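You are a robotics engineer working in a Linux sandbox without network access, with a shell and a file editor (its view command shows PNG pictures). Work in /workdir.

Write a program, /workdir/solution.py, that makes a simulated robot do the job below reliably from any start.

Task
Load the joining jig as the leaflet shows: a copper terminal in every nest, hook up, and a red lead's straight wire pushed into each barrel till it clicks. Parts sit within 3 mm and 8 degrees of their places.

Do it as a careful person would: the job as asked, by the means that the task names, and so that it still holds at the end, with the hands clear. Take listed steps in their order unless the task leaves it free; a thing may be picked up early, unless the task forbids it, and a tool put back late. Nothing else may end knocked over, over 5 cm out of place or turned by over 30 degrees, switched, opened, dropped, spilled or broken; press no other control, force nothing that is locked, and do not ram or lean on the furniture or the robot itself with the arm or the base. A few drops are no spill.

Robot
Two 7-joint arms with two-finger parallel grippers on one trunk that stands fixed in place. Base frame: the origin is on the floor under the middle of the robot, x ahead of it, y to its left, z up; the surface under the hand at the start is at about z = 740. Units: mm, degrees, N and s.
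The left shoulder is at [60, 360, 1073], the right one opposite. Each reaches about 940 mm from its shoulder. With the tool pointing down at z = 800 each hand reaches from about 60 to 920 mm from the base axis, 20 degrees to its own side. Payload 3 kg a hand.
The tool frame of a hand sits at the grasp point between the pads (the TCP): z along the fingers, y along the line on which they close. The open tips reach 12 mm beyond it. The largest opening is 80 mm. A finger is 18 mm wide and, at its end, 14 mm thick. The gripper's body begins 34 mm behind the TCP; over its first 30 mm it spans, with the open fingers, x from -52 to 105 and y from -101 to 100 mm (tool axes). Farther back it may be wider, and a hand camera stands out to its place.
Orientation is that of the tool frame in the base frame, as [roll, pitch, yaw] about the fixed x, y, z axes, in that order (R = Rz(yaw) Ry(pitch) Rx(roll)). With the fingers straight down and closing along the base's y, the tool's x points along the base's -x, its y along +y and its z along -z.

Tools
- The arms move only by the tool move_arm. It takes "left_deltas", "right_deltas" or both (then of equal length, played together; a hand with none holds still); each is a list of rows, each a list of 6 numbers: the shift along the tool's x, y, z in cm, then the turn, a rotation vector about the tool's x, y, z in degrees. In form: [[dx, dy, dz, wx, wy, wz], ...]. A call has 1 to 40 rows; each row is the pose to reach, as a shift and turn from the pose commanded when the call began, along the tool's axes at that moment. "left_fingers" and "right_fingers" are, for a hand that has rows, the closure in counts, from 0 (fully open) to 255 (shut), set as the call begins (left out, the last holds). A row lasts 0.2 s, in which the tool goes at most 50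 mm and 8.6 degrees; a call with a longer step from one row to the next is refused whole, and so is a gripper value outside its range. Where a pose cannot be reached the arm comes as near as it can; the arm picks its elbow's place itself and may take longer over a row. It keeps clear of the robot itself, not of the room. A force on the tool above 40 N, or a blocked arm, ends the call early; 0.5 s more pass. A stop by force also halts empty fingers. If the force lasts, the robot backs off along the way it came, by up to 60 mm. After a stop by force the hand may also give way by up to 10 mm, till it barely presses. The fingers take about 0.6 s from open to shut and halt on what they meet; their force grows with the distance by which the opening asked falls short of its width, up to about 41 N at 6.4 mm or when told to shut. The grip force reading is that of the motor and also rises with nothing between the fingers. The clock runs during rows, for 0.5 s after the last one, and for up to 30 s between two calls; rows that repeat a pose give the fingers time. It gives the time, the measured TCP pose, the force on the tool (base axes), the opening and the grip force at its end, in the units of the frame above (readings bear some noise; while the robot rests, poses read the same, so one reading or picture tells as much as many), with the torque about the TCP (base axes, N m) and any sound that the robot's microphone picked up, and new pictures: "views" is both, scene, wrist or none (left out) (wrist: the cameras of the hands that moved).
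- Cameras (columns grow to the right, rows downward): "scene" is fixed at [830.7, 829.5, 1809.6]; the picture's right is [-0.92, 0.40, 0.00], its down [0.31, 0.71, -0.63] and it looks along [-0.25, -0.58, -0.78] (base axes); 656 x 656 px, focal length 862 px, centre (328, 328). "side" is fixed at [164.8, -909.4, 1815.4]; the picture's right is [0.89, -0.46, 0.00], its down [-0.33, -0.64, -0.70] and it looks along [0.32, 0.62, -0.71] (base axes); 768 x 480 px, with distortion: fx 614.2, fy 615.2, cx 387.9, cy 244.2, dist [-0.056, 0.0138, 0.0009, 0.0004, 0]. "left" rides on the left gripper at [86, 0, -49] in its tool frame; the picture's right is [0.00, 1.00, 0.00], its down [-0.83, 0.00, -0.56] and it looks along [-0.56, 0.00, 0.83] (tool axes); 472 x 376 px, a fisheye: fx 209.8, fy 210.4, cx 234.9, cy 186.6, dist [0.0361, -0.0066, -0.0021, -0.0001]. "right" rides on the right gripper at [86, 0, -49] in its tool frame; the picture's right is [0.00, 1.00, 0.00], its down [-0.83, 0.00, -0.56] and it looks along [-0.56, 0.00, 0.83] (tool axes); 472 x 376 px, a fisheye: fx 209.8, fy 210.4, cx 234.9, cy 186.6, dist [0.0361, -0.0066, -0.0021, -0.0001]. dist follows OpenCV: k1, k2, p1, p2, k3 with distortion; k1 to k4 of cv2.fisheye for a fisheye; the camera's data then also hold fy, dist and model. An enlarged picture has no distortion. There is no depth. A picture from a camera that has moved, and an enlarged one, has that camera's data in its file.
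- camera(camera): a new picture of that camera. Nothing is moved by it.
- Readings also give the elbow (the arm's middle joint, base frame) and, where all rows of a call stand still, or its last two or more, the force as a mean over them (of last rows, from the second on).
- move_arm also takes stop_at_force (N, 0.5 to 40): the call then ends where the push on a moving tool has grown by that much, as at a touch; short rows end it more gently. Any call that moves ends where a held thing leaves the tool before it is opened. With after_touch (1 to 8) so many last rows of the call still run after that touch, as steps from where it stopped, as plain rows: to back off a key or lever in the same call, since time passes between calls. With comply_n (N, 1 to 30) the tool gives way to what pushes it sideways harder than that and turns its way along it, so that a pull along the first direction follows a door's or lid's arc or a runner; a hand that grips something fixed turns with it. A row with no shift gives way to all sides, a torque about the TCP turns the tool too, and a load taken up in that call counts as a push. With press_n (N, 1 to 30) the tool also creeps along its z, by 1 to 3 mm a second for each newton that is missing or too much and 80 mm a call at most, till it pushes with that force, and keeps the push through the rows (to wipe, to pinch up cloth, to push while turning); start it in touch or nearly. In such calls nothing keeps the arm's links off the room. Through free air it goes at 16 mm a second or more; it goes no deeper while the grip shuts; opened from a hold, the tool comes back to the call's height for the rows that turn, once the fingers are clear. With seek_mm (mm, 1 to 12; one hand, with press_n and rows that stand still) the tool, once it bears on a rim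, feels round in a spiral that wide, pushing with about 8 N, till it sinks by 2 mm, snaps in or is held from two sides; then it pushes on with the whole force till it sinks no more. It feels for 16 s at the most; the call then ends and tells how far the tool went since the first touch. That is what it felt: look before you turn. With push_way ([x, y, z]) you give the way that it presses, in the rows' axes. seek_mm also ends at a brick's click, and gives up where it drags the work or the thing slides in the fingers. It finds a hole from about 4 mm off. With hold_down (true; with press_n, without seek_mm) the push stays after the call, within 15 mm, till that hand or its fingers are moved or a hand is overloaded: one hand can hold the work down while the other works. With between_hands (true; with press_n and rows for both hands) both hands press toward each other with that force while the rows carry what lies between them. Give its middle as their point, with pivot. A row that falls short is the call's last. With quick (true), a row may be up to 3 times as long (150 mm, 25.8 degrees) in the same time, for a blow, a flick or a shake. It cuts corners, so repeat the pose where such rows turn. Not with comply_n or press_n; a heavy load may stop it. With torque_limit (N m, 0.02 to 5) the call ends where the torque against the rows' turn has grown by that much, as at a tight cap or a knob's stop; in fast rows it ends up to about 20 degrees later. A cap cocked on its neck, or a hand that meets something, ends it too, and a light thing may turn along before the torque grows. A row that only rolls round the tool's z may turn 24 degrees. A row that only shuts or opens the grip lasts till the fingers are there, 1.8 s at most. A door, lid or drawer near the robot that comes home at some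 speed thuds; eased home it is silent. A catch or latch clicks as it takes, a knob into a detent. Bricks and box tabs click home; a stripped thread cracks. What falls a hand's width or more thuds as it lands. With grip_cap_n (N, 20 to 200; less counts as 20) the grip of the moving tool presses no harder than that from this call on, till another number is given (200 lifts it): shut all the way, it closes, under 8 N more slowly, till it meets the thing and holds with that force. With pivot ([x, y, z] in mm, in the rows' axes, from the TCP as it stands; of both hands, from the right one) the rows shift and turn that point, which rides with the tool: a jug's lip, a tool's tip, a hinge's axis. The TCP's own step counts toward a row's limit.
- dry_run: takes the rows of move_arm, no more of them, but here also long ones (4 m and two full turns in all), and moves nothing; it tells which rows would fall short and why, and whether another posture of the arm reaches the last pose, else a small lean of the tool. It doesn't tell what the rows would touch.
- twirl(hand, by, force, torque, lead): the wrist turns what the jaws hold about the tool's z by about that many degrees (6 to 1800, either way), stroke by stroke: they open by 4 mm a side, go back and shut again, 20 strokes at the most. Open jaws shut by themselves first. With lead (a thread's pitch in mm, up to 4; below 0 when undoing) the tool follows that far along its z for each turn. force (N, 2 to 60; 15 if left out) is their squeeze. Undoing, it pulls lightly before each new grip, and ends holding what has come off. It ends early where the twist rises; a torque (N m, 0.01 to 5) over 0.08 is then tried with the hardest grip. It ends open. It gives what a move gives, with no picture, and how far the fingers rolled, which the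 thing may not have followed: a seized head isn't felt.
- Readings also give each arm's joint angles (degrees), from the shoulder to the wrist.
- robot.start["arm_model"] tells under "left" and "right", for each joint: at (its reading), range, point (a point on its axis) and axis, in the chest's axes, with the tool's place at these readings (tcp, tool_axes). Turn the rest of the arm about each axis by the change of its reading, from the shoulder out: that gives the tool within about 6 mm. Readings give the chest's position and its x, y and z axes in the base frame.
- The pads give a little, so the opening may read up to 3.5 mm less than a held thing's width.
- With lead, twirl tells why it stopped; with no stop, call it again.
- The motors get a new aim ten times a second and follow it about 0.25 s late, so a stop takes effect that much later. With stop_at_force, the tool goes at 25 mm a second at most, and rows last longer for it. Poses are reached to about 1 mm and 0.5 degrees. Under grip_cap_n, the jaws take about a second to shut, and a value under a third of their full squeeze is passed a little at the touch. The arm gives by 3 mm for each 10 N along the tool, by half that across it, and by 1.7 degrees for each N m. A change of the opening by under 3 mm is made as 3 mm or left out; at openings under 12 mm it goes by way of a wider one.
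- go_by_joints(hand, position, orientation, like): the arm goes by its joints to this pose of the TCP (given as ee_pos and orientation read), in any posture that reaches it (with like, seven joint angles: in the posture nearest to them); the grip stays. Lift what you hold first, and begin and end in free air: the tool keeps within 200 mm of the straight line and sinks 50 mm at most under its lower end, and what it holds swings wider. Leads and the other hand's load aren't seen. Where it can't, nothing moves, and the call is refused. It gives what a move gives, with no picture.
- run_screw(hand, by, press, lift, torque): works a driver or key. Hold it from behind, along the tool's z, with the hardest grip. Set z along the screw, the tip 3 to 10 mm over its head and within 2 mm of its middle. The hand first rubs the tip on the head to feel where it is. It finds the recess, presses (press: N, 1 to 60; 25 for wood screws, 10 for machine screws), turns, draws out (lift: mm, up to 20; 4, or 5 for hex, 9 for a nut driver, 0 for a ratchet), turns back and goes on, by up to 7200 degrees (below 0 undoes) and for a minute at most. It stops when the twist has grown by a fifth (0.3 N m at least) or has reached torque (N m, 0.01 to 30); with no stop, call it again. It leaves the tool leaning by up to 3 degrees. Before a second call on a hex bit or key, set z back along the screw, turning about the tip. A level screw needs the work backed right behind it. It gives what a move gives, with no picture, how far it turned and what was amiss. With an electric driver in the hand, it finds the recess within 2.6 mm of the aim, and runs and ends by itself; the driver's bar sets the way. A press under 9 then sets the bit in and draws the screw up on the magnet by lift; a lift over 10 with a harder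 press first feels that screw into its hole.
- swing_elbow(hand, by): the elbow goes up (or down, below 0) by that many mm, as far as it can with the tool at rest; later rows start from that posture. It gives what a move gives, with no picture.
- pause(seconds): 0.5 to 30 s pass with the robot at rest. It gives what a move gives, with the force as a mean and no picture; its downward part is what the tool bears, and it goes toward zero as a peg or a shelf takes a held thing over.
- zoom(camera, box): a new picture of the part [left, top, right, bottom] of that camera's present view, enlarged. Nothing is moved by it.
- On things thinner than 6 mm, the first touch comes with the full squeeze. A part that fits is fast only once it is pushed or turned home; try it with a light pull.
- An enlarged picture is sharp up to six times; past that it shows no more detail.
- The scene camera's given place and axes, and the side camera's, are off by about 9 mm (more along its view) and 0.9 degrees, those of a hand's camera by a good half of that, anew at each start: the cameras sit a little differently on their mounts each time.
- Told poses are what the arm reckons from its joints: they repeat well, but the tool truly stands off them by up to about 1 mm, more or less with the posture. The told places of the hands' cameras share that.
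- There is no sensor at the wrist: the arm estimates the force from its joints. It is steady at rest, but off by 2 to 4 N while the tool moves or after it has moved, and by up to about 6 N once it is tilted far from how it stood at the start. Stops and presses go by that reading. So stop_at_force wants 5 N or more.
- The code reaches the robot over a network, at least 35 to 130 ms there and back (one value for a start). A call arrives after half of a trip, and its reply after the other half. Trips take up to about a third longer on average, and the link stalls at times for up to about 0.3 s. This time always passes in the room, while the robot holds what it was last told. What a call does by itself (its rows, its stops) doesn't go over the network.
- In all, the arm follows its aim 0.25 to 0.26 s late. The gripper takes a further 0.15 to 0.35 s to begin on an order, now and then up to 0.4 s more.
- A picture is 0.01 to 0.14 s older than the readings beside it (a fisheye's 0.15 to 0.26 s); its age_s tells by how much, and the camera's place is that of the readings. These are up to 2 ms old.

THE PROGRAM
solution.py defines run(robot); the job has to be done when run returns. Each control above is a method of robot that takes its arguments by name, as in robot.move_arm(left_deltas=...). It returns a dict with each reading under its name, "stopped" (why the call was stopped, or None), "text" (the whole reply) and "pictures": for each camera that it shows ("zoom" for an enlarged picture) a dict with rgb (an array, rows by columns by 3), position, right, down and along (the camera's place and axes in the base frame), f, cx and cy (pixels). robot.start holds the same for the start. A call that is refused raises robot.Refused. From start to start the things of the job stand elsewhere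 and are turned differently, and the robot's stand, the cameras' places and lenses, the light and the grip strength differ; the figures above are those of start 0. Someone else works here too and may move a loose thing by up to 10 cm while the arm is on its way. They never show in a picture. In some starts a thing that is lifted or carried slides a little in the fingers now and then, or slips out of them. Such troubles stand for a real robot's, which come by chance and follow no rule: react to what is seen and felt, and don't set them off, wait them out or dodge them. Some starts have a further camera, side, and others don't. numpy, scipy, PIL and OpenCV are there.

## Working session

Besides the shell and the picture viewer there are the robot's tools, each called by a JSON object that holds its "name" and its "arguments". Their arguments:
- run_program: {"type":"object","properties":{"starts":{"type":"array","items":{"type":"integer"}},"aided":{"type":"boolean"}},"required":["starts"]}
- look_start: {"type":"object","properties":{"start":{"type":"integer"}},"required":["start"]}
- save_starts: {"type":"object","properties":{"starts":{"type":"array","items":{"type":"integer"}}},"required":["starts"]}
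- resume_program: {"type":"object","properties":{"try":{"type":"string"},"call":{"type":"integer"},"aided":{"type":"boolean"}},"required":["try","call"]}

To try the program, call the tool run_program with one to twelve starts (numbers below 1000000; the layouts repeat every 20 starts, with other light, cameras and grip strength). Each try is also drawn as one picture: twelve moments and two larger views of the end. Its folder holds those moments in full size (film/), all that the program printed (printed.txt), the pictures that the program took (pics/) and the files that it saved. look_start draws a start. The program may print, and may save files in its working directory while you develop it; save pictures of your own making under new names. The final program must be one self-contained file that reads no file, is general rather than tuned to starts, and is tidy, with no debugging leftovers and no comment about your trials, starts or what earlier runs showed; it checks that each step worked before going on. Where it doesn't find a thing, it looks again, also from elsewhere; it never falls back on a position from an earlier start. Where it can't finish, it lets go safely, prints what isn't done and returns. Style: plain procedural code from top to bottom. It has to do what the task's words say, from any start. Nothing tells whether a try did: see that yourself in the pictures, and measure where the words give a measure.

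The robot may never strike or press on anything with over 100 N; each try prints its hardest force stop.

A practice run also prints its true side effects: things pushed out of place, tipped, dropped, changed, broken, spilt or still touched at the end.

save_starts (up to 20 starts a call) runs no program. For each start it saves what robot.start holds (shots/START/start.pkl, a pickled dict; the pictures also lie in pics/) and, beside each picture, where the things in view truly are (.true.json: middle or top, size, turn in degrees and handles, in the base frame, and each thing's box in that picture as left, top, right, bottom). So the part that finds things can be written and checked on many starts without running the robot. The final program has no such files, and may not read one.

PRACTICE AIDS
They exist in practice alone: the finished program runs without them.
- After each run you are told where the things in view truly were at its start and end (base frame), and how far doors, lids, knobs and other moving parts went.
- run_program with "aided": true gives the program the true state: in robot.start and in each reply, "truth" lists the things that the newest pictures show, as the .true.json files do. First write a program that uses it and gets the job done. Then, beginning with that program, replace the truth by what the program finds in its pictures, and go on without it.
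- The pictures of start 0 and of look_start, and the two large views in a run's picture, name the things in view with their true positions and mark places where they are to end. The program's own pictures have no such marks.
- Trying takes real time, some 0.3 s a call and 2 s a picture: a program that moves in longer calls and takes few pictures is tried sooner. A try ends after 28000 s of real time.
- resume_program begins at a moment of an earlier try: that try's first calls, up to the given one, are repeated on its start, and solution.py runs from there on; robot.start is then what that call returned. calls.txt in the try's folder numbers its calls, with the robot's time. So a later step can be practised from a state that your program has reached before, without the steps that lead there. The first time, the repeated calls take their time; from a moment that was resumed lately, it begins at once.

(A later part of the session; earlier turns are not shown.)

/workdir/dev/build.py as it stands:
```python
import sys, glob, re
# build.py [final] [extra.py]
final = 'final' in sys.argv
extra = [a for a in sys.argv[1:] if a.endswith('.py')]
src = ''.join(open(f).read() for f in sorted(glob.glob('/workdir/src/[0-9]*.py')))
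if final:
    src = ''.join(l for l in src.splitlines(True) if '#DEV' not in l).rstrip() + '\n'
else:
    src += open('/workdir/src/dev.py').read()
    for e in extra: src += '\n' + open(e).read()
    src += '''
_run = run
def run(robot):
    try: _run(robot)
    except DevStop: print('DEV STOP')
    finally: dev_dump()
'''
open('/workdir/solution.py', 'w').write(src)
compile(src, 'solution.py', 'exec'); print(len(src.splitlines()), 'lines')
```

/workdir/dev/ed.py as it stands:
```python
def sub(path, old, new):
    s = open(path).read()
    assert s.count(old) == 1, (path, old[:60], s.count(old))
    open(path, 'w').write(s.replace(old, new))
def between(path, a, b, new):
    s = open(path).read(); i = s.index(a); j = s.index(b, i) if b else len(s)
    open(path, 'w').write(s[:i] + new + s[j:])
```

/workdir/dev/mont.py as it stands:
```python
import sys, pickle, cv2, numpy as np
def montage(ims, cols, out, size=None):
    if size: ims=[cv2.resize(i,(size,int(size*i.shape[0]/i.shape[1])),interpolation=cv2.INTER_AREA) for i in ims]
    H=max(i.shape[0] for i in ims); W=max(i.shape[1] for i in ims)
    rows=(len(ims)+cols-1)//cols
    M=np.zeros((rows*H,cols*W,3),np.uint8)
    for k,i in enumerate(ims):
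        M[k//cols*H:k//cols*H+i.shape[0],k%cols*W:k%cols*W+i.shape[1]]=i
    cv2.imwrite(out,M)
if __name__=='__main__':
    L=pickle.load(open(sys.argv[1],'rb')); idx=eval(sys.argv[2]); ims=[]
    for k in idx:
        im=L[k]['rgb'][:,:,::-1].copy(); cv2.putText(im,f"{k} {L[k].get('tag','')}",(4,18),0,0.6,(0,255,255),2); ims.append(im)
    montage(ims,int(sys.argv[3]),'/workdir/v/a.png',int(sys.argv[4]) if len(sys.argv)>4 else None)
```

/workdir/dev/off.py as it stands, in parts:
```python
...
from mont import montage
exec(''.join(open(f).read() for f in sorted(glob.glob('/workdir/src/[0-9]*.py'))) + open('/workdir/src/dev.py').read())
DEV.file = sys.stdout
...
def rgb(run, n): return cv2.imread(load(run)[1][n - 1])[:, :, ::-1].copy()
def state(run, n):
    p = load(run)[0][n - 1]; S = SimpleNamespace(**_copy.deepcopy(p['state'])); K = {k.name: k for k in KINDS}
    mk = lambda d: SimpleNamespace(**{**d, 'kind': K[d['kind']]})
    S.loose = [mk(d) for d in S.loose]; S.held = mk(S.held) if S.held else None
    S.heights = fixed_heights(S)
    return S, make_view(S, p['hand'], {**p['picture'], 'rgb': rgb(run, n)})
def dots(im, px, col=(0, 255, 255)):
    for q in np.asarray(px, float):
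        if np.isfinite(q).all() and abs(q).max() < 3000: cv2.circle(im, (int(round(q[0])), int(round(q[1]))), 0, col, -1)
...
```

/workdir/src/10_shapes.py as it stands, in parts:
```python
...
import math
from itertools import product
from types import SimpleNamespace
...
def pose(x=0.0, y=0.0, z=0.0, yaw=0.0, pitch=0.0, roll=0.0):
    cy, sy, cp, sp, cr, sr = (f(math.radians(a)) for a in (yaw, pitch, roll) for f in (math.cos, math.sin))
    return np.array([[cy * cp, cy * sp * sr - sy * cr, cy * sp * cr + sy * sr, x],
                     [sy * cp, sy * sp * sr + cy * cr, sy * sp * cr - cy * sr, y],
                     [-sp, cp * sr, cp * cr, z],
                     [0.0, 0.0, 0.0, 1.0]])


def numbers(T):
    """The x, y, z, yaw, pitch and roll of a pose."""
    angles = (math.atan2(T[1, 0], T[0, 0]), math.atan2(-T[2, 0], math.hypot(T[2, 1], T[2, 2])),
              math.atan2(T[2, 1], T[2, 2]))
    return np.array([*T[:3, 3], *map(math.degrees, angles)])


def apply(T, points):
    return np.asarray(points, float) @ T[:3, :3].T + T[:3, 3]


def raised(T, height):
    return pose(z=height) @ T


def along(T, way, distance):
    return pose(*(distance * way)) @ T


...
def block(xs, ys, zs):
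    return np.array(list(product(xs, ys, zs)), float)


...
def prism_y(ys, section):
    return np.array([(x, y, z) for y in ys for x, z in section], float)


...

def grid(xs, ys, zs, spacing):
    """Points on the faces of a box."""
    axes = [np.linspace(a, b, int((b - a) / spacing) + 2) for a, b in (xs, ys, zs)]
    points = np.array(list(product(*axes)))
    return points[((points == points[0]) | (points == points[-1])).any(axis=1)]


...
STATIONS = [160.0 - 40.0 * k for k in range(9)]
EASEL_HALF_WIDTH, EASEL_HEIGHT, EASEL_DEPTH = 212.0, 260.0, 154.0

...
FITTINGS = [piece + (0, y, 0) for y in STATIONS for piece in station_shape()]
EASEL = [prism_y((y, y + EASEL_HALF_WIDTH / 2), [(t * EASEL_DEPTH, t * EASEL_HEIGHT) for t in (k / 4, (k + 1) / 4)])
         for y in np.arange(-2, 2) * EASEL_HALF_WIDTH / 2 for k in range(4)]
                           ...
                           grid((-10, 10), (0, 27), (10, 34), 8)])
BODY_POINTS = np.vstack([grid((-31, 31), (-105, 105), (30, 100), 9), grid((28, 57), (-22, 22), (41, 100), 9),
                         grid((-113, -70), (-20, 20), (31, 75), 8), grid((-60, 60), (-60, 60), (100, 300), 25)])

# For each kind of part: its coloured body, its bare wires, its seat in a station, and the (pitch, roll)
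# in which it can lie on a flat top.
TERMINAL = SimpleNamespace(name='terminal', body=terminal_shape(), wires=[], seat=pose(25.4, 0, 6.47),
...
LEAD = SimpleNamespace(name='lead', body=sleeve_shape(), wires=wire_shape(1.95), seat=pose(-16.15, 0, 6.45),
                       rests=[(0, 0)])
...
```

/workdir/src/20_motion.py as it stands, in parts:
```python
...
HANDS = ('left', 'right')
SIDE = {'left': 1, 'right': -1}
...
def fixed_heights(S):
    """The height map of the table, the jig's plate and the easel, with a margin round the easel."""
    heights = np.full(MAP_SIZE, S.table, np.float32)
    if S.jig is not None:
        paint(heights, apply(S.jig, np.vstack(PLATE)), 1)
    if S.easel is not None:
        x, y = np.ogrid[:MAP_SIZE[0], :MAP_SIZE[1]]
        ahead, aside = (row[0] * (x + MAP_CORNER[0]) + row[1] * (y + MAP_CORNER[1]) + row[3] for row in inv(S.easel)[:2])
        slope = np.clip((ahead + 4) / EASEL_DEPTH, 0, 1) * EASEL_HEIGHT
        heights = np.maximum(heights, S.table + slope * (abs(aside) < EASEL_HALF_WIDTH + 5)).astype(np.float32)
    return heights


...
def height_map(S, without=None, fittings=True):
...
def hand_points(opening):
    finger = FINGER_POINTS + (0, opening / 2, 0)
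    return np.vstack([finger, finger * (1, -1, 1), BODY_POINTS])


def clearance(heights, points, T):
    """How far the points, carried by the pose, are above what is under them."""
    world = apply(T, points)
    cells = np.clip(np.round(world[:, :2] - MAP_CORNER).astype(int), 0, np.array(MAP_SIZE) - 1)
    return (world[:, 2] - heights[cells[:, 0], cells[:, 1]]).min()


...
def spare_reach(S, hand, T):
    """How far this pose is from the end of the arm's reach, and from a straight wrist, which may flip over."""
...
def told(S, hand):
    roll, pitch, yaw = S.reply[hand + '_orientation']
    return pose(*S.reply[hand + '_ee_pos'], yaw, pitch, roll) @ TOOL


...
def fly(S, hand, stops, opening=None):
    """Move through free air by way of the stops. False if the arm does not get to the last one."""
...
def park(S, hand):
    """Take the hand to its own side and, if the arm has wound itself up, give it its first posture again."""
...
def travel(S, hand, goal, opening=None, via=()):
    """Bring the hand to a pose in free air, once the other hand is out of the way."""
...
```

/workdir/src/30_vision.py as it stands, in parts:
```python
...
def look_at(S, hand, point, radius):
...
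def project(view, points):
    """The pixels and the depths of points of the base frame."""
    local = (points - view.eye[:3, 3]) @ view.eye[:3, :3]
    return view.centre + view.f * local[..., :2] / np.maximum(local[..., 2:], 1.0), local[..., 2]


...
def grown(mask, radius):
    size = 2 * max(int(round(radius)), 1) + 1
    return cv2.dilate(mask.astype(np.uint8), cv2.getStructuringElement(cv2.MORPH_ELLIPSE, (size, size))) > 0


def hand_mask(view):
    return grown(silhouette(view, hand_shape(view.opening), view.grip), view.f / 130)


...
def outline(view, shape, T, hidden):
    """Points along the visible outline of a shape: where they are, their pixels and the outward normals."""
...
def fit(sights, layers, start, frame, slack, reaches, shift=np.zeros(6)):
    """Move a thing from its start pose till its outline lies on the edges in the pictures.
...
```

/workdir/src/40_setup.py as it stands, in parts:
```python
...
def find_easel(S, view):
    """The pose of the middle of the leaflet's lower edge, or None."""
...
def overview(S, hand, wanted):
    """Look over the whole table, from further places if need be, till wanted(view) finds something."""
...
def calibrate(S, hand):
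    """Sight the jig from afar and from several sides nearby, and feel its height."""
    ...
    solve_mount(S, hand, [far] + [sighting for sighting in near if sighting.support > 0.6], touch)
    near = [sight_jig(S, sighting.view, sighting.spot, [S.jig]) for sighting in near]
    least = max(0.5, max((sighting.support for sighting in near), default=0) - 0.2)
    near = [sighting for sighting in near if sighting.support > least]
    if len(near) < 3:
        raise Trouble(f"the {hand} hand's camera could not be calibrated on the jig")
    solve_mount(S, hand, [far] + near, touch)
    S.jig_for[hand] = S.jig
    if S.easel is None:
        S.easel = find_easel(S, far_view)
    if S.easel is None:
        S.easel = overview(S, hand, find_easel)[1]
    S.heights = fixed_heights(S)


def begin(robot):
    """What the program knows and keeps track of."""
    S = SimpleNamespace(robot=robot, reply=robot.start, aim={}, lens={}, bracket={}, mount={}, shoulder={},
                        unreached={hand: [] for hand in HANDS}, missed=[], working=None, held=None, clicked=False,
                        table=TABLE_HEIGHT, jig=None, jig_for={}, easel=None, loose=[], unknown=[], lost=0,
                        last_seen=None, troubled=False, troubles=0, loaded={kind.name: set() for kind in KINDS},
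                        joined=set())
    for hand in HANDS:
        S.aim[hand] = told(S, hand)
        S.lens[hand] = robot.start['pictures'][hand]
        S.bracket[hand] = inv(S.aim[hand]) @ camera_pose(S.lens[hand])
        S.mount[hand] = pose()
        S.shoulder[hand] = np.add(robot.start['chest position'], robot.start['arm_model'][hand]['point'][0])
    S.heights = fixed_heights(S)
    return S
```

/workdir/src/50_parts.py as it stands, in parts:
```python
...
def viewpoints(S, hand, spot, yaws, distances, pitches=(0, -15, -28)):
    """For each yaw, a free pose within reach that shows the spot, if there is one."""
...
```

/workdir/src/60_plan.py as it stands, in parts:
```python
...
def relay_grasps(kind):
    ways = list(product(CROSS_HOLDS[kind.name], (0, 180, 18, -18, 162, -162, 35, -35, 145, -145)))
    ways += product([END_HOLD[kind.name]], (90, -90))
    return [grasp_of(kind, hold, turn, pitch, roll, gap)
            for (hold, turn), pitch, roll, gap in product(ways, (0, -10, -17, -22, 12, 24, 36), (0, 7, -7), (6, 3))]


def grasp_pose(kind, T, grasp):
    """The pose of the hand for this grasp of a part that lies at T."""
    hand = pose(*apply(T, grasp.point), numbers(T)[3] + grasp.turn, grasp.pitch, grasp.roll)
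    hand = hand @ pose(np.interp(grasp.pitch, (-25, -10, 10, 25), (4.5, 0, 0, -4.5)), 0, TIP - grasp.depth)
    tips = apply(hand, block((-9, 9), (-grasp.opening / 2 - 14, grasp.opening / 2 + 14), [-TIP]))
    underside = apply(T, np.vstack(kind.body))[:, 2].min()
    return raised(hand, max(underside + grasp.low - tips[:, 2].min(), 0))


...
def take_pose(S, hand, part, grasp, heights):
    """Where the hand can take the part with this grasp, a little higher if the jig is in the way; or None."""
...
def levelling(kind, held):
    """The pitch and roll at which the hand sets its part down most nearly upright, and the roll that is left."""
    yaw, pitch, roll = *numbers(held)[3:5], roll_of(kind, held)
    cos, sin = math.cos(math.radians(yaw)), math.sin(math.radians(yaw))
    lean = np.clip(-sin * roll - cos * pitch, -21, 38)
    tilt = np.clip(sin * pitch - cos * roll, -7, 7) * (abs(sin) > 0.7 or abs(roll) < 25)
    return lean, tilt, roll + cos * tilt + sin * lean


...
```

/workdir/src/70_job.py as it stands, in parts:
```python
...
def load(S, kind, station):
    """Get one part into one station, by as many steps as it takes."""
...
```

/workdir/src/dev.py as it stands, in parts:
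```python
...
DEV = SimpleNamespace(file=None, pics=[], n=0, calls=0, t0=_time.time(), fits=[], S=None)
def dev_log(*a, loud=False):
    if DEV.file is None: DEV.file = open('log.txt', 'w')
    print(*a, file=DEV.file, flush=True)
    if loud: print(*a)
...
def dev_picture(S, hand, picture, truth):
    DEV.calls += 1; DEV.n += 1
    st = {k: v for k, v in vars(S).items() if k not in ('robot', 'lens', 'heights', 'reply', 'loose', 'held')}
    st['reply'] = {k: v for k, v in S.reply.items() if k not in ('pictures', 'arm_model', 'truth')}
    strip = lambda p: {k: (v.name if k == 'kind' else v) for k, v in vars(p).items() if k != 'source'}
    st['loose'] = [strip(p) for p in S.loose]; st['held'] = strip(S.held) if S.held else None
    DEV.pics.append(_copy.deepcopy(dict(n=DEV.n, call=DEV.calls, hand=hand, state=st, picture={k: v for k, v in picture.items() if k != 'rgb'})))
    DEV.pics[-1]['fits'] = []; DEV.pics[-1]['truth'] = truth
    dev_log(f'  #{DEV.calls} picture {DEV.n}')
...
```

View /workdir/v/a.png

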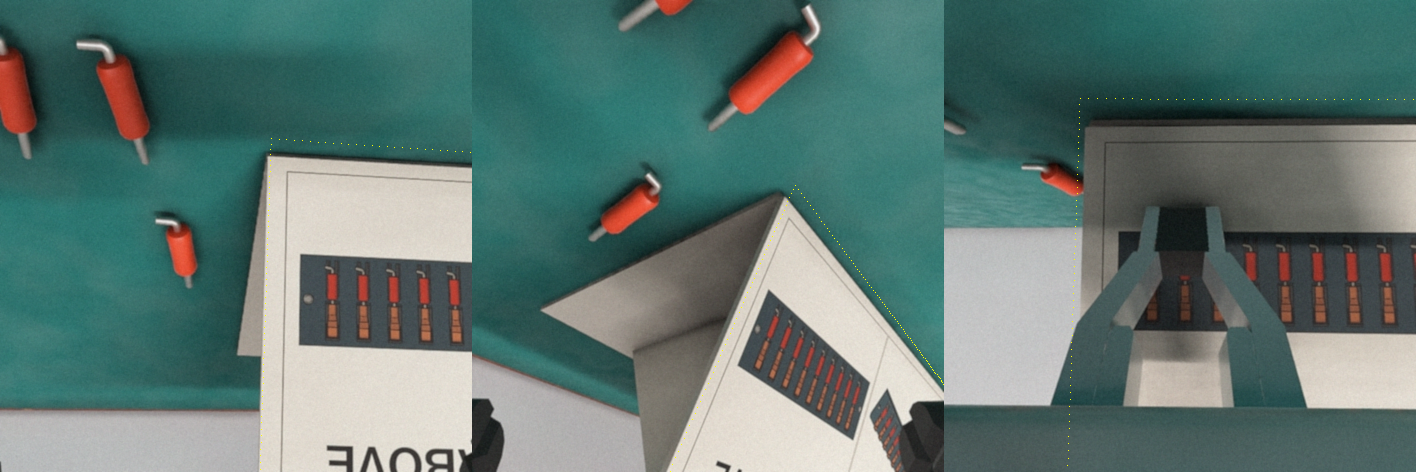

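```bash
cd /workdir; cat > /tmp/q.py <<'EOF'
import sys; sys.path.insert(0,'/workdir/dev')
from off import *
from scipy.optimize import least_squares
S,_=state('17_33',9)
views=[state('17_33',n)[1] for n in (7,8,9)]
far=state('17_33',1)[1]; far.eye=far.told@S.mount['right']
def board(hw,slope,z0,base):
    return [prism_y((y, y + hw / 2), [(t * 260*slope, z0+t * 260) for t in (k / 4, (k + 1) / 4)]) for y in np.arange(-2, 2) * hw / 2 for k in range(4)]
ims=[]
for n in (7,8,9):
    im=rgb('17_33',n)[:,:,::-1].copy(); ims.append(im)
c=[cv2.resize(ims[0][110:230,220:340],None,fx=4,fy=4,interpolation=cv2.INTER_CUBIC),cv2.resize(ims[1][160:280,250:370],None,fx=4,fy=4,interpolation=cv2.INTER_CUBIC),cv2.resize(ims[2][90:210,110:230],None,fx=4,fy=4,interpolation=cv2.INTER_CUBIC)]
montage(c,3,'/workdir/v/a.png',None)
EOF
python3 /tmp/q.py; cat > dev/t6.py <<'EOF'
def run(robot):
    S = begin(robot)
    park(S, 'right')
    for hand in HANDS: calibrate(S, hand)
    park(S, 'right')
    # the right hand poses for the left hand's camera
    P = pose(560, -90, 900)
    for yaw in (0, 90):
        fly(S, 'right', [pose(560, -90, 900, yaw)], opening=30)
        print('pose', numbers(told(S, 'right')).round(1))
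        if yaw == 0:
            fly(S, 'left', [pose(560, 330, 1000, -90, 0)], opening=80)
            fly(S, 'left', [pose(560, 230, 945, -90, -56)])
        look_at(S, 'left', np.array([560, -90, 960.]), 130)
    fly(S, 'left', [pose(560, 330, 1000, -90, 0)])
    park(S, 'left'); park(S, 'right')
EOF
python3 dev/build.py dev/t6.py
```

```text
1679 lines
```

View /workdir/v/a.png

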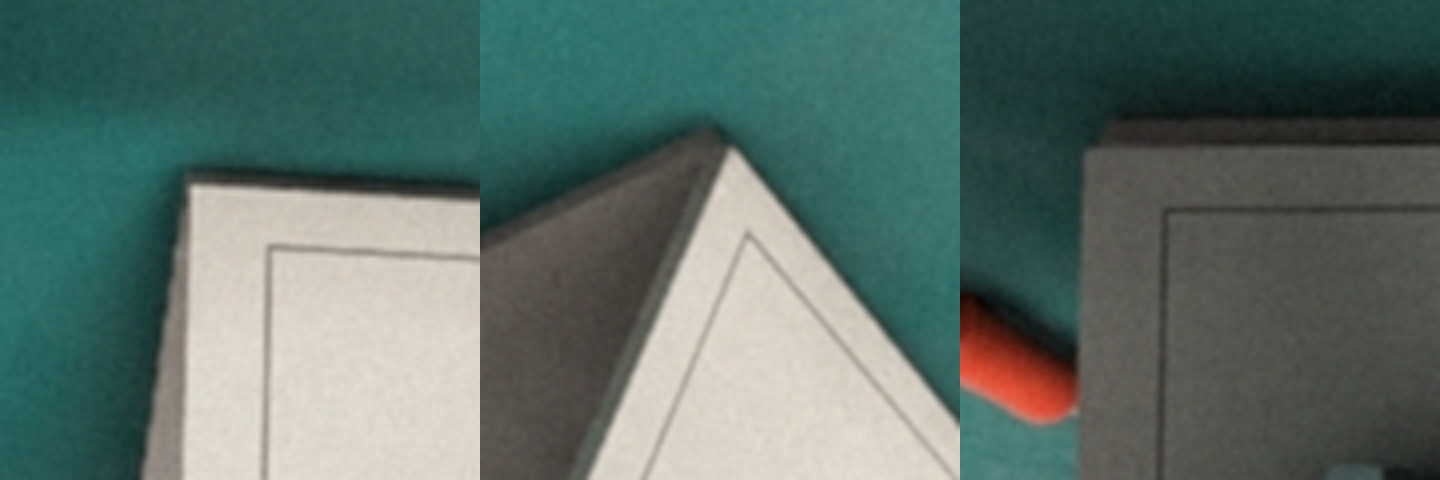

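{"name": "run_program", "arguments": {"starts": [49]}}

```text
start 49: the program ran to its end; ended at 84 s after 50 calls; force stops 0; side effects: none; picture: runs/018_start49/film.png
truly, at the start (base frame, mm): large copper terminal middle [445.0, 151.0, 747.0], turned -95.0 degrees; large copper terminal middle [480.0, 293.0, 747.0], turned -111.0 degrees; large copper terminal middle [523.0, 249.0, 747.0], turned -111.0 degrees; large copper terminal middle [707.0, 162.0, 747.0], turned -85.0 degrees; large copper terminal middle [594.0, 297.0, 747.0], turned -114.0 degrees; large copper terminal middle [588.0, 252.0, 747.0], turned -86.0 degrees; large copper terminal middle [730.0, 131.0, 747.0], turned -93.0 degrees; large copper terminal middle [746.0, 198.0, 747.0], turned -80.0 degrees; large copper terminal middle [785.0, 261.0, 747.0], turned -132.0 degrees; thick red lead middle [440.0, -292.0, 746.0], turned -82.0 degrees; thick red lead middle [437.0, -357.0, 746.0], turned -94.0 degrees; thick red lead middle [543.0, -308.0, 746.0], turned -81.0 degrees; thick red lead middle [690.0, -204.0, 746.0], turned -118.0 degrees; thick red lead middle [622.0, -341.0, 746.0], turned -110.0 degrees; thick red lead middle [553.0, -392.0, 746.0], turned -109.0 degrees; thick red lead middle [634.0, -274.0, 746.0], turned -47.0 degrees
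truly, at the end (base frame, mm): large copper terminal middle [445.0, 151.0, 747.0], turned -95.0 degrees; large copper terminal middle [480.0, 293.0, 747.0], turned -111.0 degrees; large copper terminal middle [523.0, 249.0, 747.0], turned -111.0 degrees; large copper terminal middle [707.0, 162.0, 747.0], turned -85.0 degrees; large copper terminal middle [594.0, 297.0, 747.0], turned -114.0 degrees; large copper terminal middle [588.0, 252.0, 747.0], turned -86.0 degrees; large copper terminal middle [730.0, 131.0, 747.0], turned -93.0 degrees; large copper terminal middle [746.0, 198.0, 747.0], turned -80.0 degrees; large copper terminal middle [785.0, 261.0, 747.0], turned -132.0 degrees; thick red lead middle [440.0, -292.0, 746.0], turned -82.0 degrees; thick red lead middle [437.0, -357.0, 746.0], turned -94.0 degrees; thick red lead middle [543.0, -308.0, 746.0], turned -81.0 degrees; thick red lead middle [690.0, -204.0, 746.0], turned -118.0 degrees; thick red lead middle [622.0, -341.0, 746.0], turned -110.0 degrees; thick red lead middle [553.0, -392.0, 746.0], turned -109.0 degrees; thick red lead middle [634.0, -274.0, 746.0], turned -47.0 degrees
pose [559.2 -89.8 899.8   0.    0.1  -0. ]
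pose [560.4 -90.3 900.1  90.2   0.2  -0.1]
real time 60 cpu 9 calls 50 pictures 14 clock 83.7
```

```bash
cd /workdir; cat > /tmp/q.py <<'EOF'
import sys; sys.path.insert(0,'/workdir/dev')
from off import *
ims=[]
for n,T in ((13,pose(559.2,-89.8,899.8,0,0.1)),(14,pose(560.4,-90.3,900.1,90.2,0.2,-0.1))):
    S,view=state('18_49',n); im=cv2.resize(rgb('18_49',n)[:,:,::-1],None,fx=1.6,fy=1.6,interpolation=cv2.INTER_CUBIC)
    def box(xs,ys,zs,col):
        B=block(xs,ys,zs)
        for i in range(8):
            for j in range(i):
                if (B[i]!=B[j]).sum()==1: dots(im,(project(view,apply(T,np.linspace(B[i],B[j],25)))[0]+.5)*1.6-.5,col)
    box((-27,27),(-101,101),(34,100),(0,255,255)); box((27,52),(-20,20),(45,100),(255,0,255)); box((-109,-72),(-17,17),(34,72),(0,0,255))
    print(view.eye[:3,3])
    ims.append(im)
montage(ims,2,'/workdir/v/a.png',None)
EOF
python3 /tmp/q.py
```

```text
[560.01451317 316.22043901 900.26505666]
[560.01299741 316.32123961 900.16312377]
```

View /workdir/v/a.png

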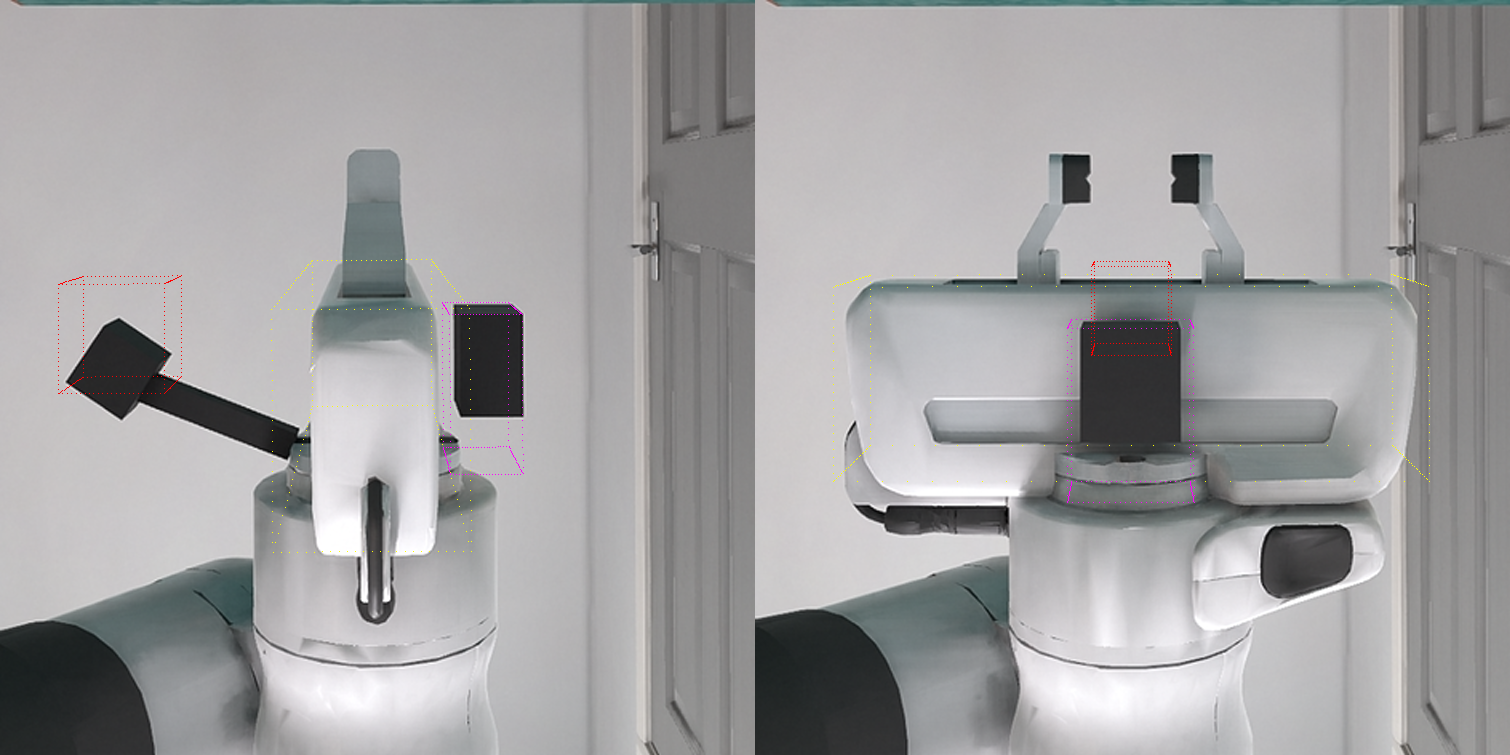

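```bash
cd /workdir; cat > /tmp/q.py <<'EOF'
import sys; sys.path.insert(0,'/workdir/dev')
from off import *
def easel(hw,lean,depth,z0=4.5,L=297):
    s,c=math.sin(math.radians(lean)),math.cos(math.radians(lean))
    strips=[(y,y+hw/2) for y in np.arange(-2,2)*hw/2]
    return [block((0,depth),ys,(0,3)) for ys in strips]+[prism_y(ys,[(t*L*s+d*c,z0+t*L*c-d*s) for t in (k/4,(k+1)/4) for d in (0,3)]) for ys in strips for k in range(4)]
S,_=state('17_33',9)
views=[state('17_33',n)[1] for n in (7,8,9)]
far=state('17_33',1)[1]; far.eye=far.told@S.mount['right']
def go(vs,E,start):
    return fit([(v,hand_mask(v)) for v in vs],[(E,'cool',0.15)],start,start,(10,10,0.1,3,0.02,0.02),(12,8,5,3,2,1.5,1))
for hw in (207,210,213):
  for lean in (28,30,32):
    for depth in (140,150,160):
      f=go(views+[far],easel(hw,lean,depth),S.easel); 
      if depth==150 or (hw==210 and lean==30): print(hw,lean,depth,numbers(f.pose).round(1)[[0,1,3]],round(f.support,3))
E=easel(210,30,150); f=go(views+[far],E,S.easel); g=go([far],E,S.easel); print('far only',numbers(g.pose).round(1),g.support)
ims=[]
for n,v in zip((7,8,9,1),views+[far]):
    im=rgb('17_33',n)[:,:,::-1].copy(); dots(im,outline(v,E,f.pose,hand_mask(v))[1],(0,0,255)); ims.append(im)
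montage(ims,4,'/workdir/v/a.png',None)
EOF
python3 /tmp/q.py
```

```text
207 28 150 [852.3  82.7  -3.8] 0.43
207 30 150 [852.4  82.7  -3.7] 0.429
207 32 150 [852.4  82.8  -3.7] 0.432
210 28 150 [852.5  85.7  -3.7] 0.441
210 30 140 [852.5  85.8  -3.7] 0.434
210 30 150 [852.5  85.7  -3.7] 0.433
210 30 160 [852.6  85.7  -3.8] 0.44
210 32 150 [852.6  85.8  -3.7] 0.437
213 28 150 [852.8  88.7  -3.8] 0.441
213 30 150 [852.8  88.7  -3.8] 0.453
213 32 150 [852.8  88.7  -3.7] 0.458
far only [846.3  83.2 739.6  -2.8  -0.    0. ] 0.43794182
```

View /workdir/v/a.png

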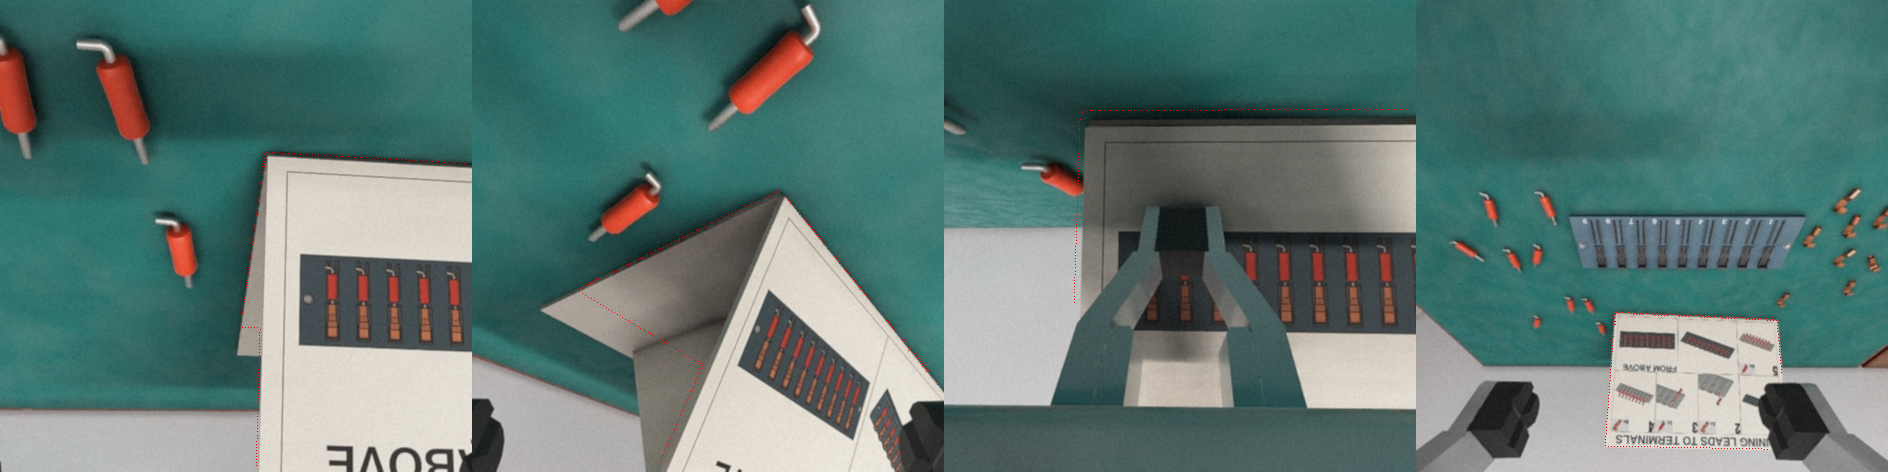

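```bash
cd /workdir; cat > /tmp/e5.py <<'EOF'
import sys; sys.path.insert(0,'/workdir/dev')
from ed import *
H='/workdir/src/10_shapes.py'; M='/workdir/src/20_motion.py'; J='/workdir/src/70_job.py'; P='/workdir/src/60_plan.py'; F='/workdir/src/50_parts.py'; U='/workdir/src/40_setup.py'
sub(H,'from itertools import product','from itertools import combinations, product')
sub(H,'''def grid(xs, ys, zs, spacing):''','''def housing_shape():
    """The gripper's body, its camera and the wrist, each a little oversize."""
    return [prism_y((-104, 104), [(-21, 31), (21, 31), (35, 100), (-35, 100)]), block((26, 55), (-20, 20), (42, 90)),
            prism_y((-17, 17), [(-87.5, 43), (-110, 68), (-87, 85), (-68, 61)]),
            block((-25, 25), (-104, 104), (100, 160)), block((-50, 50), (-50, 50), (100, 270))]


def easel_shape():
    """The foot and the leaning board of the leaflet's stand, in strips."""
    strips = [(y, y + EASEL_HALF_WIDTH / 2) for y in np.arange(-2, 2) * EASEL_HALF_WIDTH / 2]
    levels = np.linspace(0, EASEL_HEIGHT, 5)
    sections = [[(z / EASEL_SLOPE + x, z + lift) for z in levels[k:k + 2] for x, lift in ((0, 4.5), (2.6, 3))]
                for k in range(4)]
    sections += [list(product((x, x + 95), (0, 3))) for x in (0, 95)]
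    return [prism_y(strip, section) for strip, section in product(strips, sections)]


def wireframe(shape, spacing):
    """Points on the lines between the corners of each piece."""
    return np.vstack([np.linspace(a, b, int(norm(b - a) / spacing) + 2) for piece in shape for a, b in combinations(piece, 2)])


def grid(xs, ys, zs, spacing):''')
sub(H,'EASEL_HALF_WIDTH, EASEL_HEIGHT, EASEL_DEPTH = 212.0, 260.0, 154.0','EASEL_HALF_WIDTH, EASEL_HEIGHT, EASEL_SLOPE = 210.0, 257.0, 1.73')
between(H,'EASEL = [prism_y','\nFINGER_POINTS','EASEL = easel_shape()\n')
between(H,'BODY_POINTS = ','\n# For each kind','BODY_POINTS = wireframe(housing_shape(), 8)\n')
sub(M,'''        slope = np.clip((ahead + 4) / EASEL_DEPTH, 0, 1) * EASEL_HEIGHT
        heights = np.maximum(heights, S.table + slope * (abs(aside) < EASEL_HALF_WIDTH + 5)).astype(np.float32)''','''        slope = np.clip((ahead + 4) * EASEL_SLOPE, 0, EASEL_HEIGHT + 10)
        heights = np.maximum(heights, S.table + slope * (abs(aside) < EASEL_HALF_WIDTH + 2)).astype(np.float32)''')
sub(U,'''    if S.easel is None:
        S.easel = find_easel(S, far_view)
    if S.easel is None:
        S.easel = overview(S, hand, find_easel)[1]
    S.heights = fixed_heights(S)
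''','''    if S.easel is None:
        S.easel = find_easel(S, far_view)
    if S.easel is None:
        S.easel = overview(S, hand, find_easel)[1]
    S.heights = fixed_heights(S)


def measure_easel(S, hand):
    """Parts may lie close to the leaflet's stand, so look at its corner on this hand's side from nearby."""
    corner = apply(S.easel, (15, (EASEL_HALF_WIDTH - 20) * SIDE[hand], 10))
    for T in list(viewpoints(S, hand, corner, [-30 * SIDE[hand], 0], (230, 280, 340)))[:1]:
        travel(S, hand, T, opening=80)
        view = look_at(S, hand, corner, 110)
        S.easel_sights.append((view, hand_mask(view) | grown(view.warm, 3)))
        found = fit(S.easel_sights, [(EASEL, 'cool', 0.15)], S.easel, S.easel, (8, 8, 0.1, 2, 0.02, 0.02),
                    (12, 8, 5, 3, 2, 1.5, 1))
        dev_log('easel', numbers(found.pose).round(1), found.shift.round(1), round(found.support, 2))  #DEV
        if found.support > 0.25:
            S.easel = found.pose
            S.heights = fixed_heights(S)
''')
sub(U,'''        S.easel = overview(S, hand, find_easel)[1]
    S.heights = fixed_heights(S)
''','''        S.easel = overview(S, hand, find_easel)[1]
    S.heights = fixed_heights(S)
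    if S.easel is not None:
        measure_easel(S, hand)
''')
sub(U,'easel=None, loose=[]','easel=None, easel_sights=[], loose=[]')
sub('/workdir/src/dev.py',"('robot', 'lens',","('robot', 'easel_sights', 'lens',")
sub(P,'(0, -10, -17, -22, 12, 24, 36)','(0, -10, -17, -24, -32, 12, 24, 36, 45)')
sub(P,'np.interp(grasp.pitch, (-25, -10, 10, 25), (4.5, 0, 0, -4.5))','np.interp(grasp.pitch, (-45, -25, -10, 10, 25, 45), (6.5, 4.5, 0, 0, -4.5, -6.5))')
sub(P,'-21, 38)','-30, 40)')
EOF
python3 /tmp/e5.py; cat > /tmp/q.py <<'EOF'
import sys; sys.path.insert(0,'/workdir/dev')
from off import *
print(len(BODY_POINTS))
S,_=state('17_33',9)
v7,v8=[state('17_33',n)[1] for n in (7,8)]
far=state('17_33',1)[1]; far.eye=far.told@S.mount['right']
for vs in ([v7],[v8],[v7,v8]):
    f=fit([(v,hand_mask(v)| grown(v.warm, 3)) for v in vs],[(EASEL,'cool',0.15)],S.easel,S.easel,(8,8,0.1,2,0.02,0.02),(12,8,5,3,2,1.5,1)); print(numbers(f.pose).round(1),apply(f.pose,(0,-210,0)).round(1),f.support)
E=f.pose
for lean in (28,29,30,31,32):
    EASEL_SLOPE=1/math.tan(math.radians(lean)); import off; off.EASEL_SLOPE=EASEL_SLOPE
    g=fit([(v8,hand_mask(v8)),(far,hand_mask(far))],[(easel_shape(),'rgb',14)],E,E,(.3,.3,0.1,.1,0.02,0.02),(1,)); print(lean,g.support)
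off.EASEL_SLOPE=1.73
for run,easel in (('16_33',E),('16_49',None)):
    S,view=state(run,len(load(run)[0]))
    if easel is not None: S.easel=easel; S.heights=fixed_heights(S)
    p=S.loose[0]; print('  in easel',numbers(inv(S.easel)@p.pose).round(1))
    h=height_map(S,p); res=[]
    for g in relay_grasps(LEAD):
        T=take_pose(S,'right',p,g,h)
        if T is not None:
            m=0
            while m<20 and clearance(h,hand_points(g.opening)[-len(BODY_POINTS):],along(T,(S.easel[:3,0]+S.easel[:3,1])*.707,m))>0: m+=1
            res.append((round(g.effort,1),m,round(min(spare_reach(S,'right',T),spare_reach(S,'right',raised(T,30)))),g.point,g.turn,g.pitch,g.roll,round(g.opening)))
    for r in sorted(res)[:10]: print('   ',r)
EOF
python3 /tmp/q.py
```

```text
2166
[854.1  86.  739.6  -4.1  -0.   -0. ] [ 839.1 -123.4  739.6] 0.89739937
[852.6  86.  739.6  -3.9  -0.   -0. ] [ 838.2 -123.5  739.6] 0.6639677
[852.8  85.7 739.8  -3.9  -0.   -0. ] [ 838.7 -123.8  739.9] 0.83972913
28 0.69367564
29 0.62943953
30 0.63106984
31 0.7210463
32 0.70488596
  in easel [  64.8 -250.7    6.3    6.2   -0.     0. ]
    (18.8, 5, 11, (-8, 0, 0), 35, -32, 0, 40)
    (21.1, 2, 20, (0, 0, 0), -162, 45, -7, 31)
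    (21.1, 7, 14, (-8, 0, 0), -162, 45, -7, 31)
    (21.8, 5, 11, (-8, 0, 0), 35, -32, 0, 34)
    (24.1, 2, 20, (0, 0, 0), -162, 45, -7, 25)
    (24.1, 7, 14, (-8, 0, 0), -162, 45, -7, 25)
  in easel [  50.  -257.9    6.5   10.4   -0.3    0. ]
    (10.8, 5, 43, (-8, 0, 0), 18, -24, 0, 31)
    (12.0, 3, 13, (0, 0, 0), 18, -32, 0, 31)
    (12.0, 13, 10, (-8, 0, 0), 18, -32, 0, 31)
    (13.8, 5, 43, (-8, 0, 0), 18, -24, 0, 25)
    (15.0, 3, 13, (0, 0, 0), 18, -32, 0, 25)
    (15.0, 13, 10, (-8, 0, 0), 18, -32, 0, 25)
    (15.5, 1, 61, (0, 0, 0), 35, -10, 0, 40)
    (15.5, 1, 69, (-8, 0, 0), 35, -10, 0, 40)
    (16.6, 3, 27, (3.8, 0, 0), 90, -17, 0, 72)
    (16.6, 6, 75, (0, 0, 0), 35, -17, 0, 40)
```

```bash
cd /workdir && python3 dev/build.py && wc -l solution.py src/*.py
```

```text
1699 lines
  1699 solution.py
   213 src/10_shapes.py
   209 src/20_motion.py
   223 src/30_vision.py
   190 src/40_setup.py
   269 src/50_parts.py
   188 src/60_plan.py
   364 src/70_job.py
    37 src/dev.py
  3392 total
```

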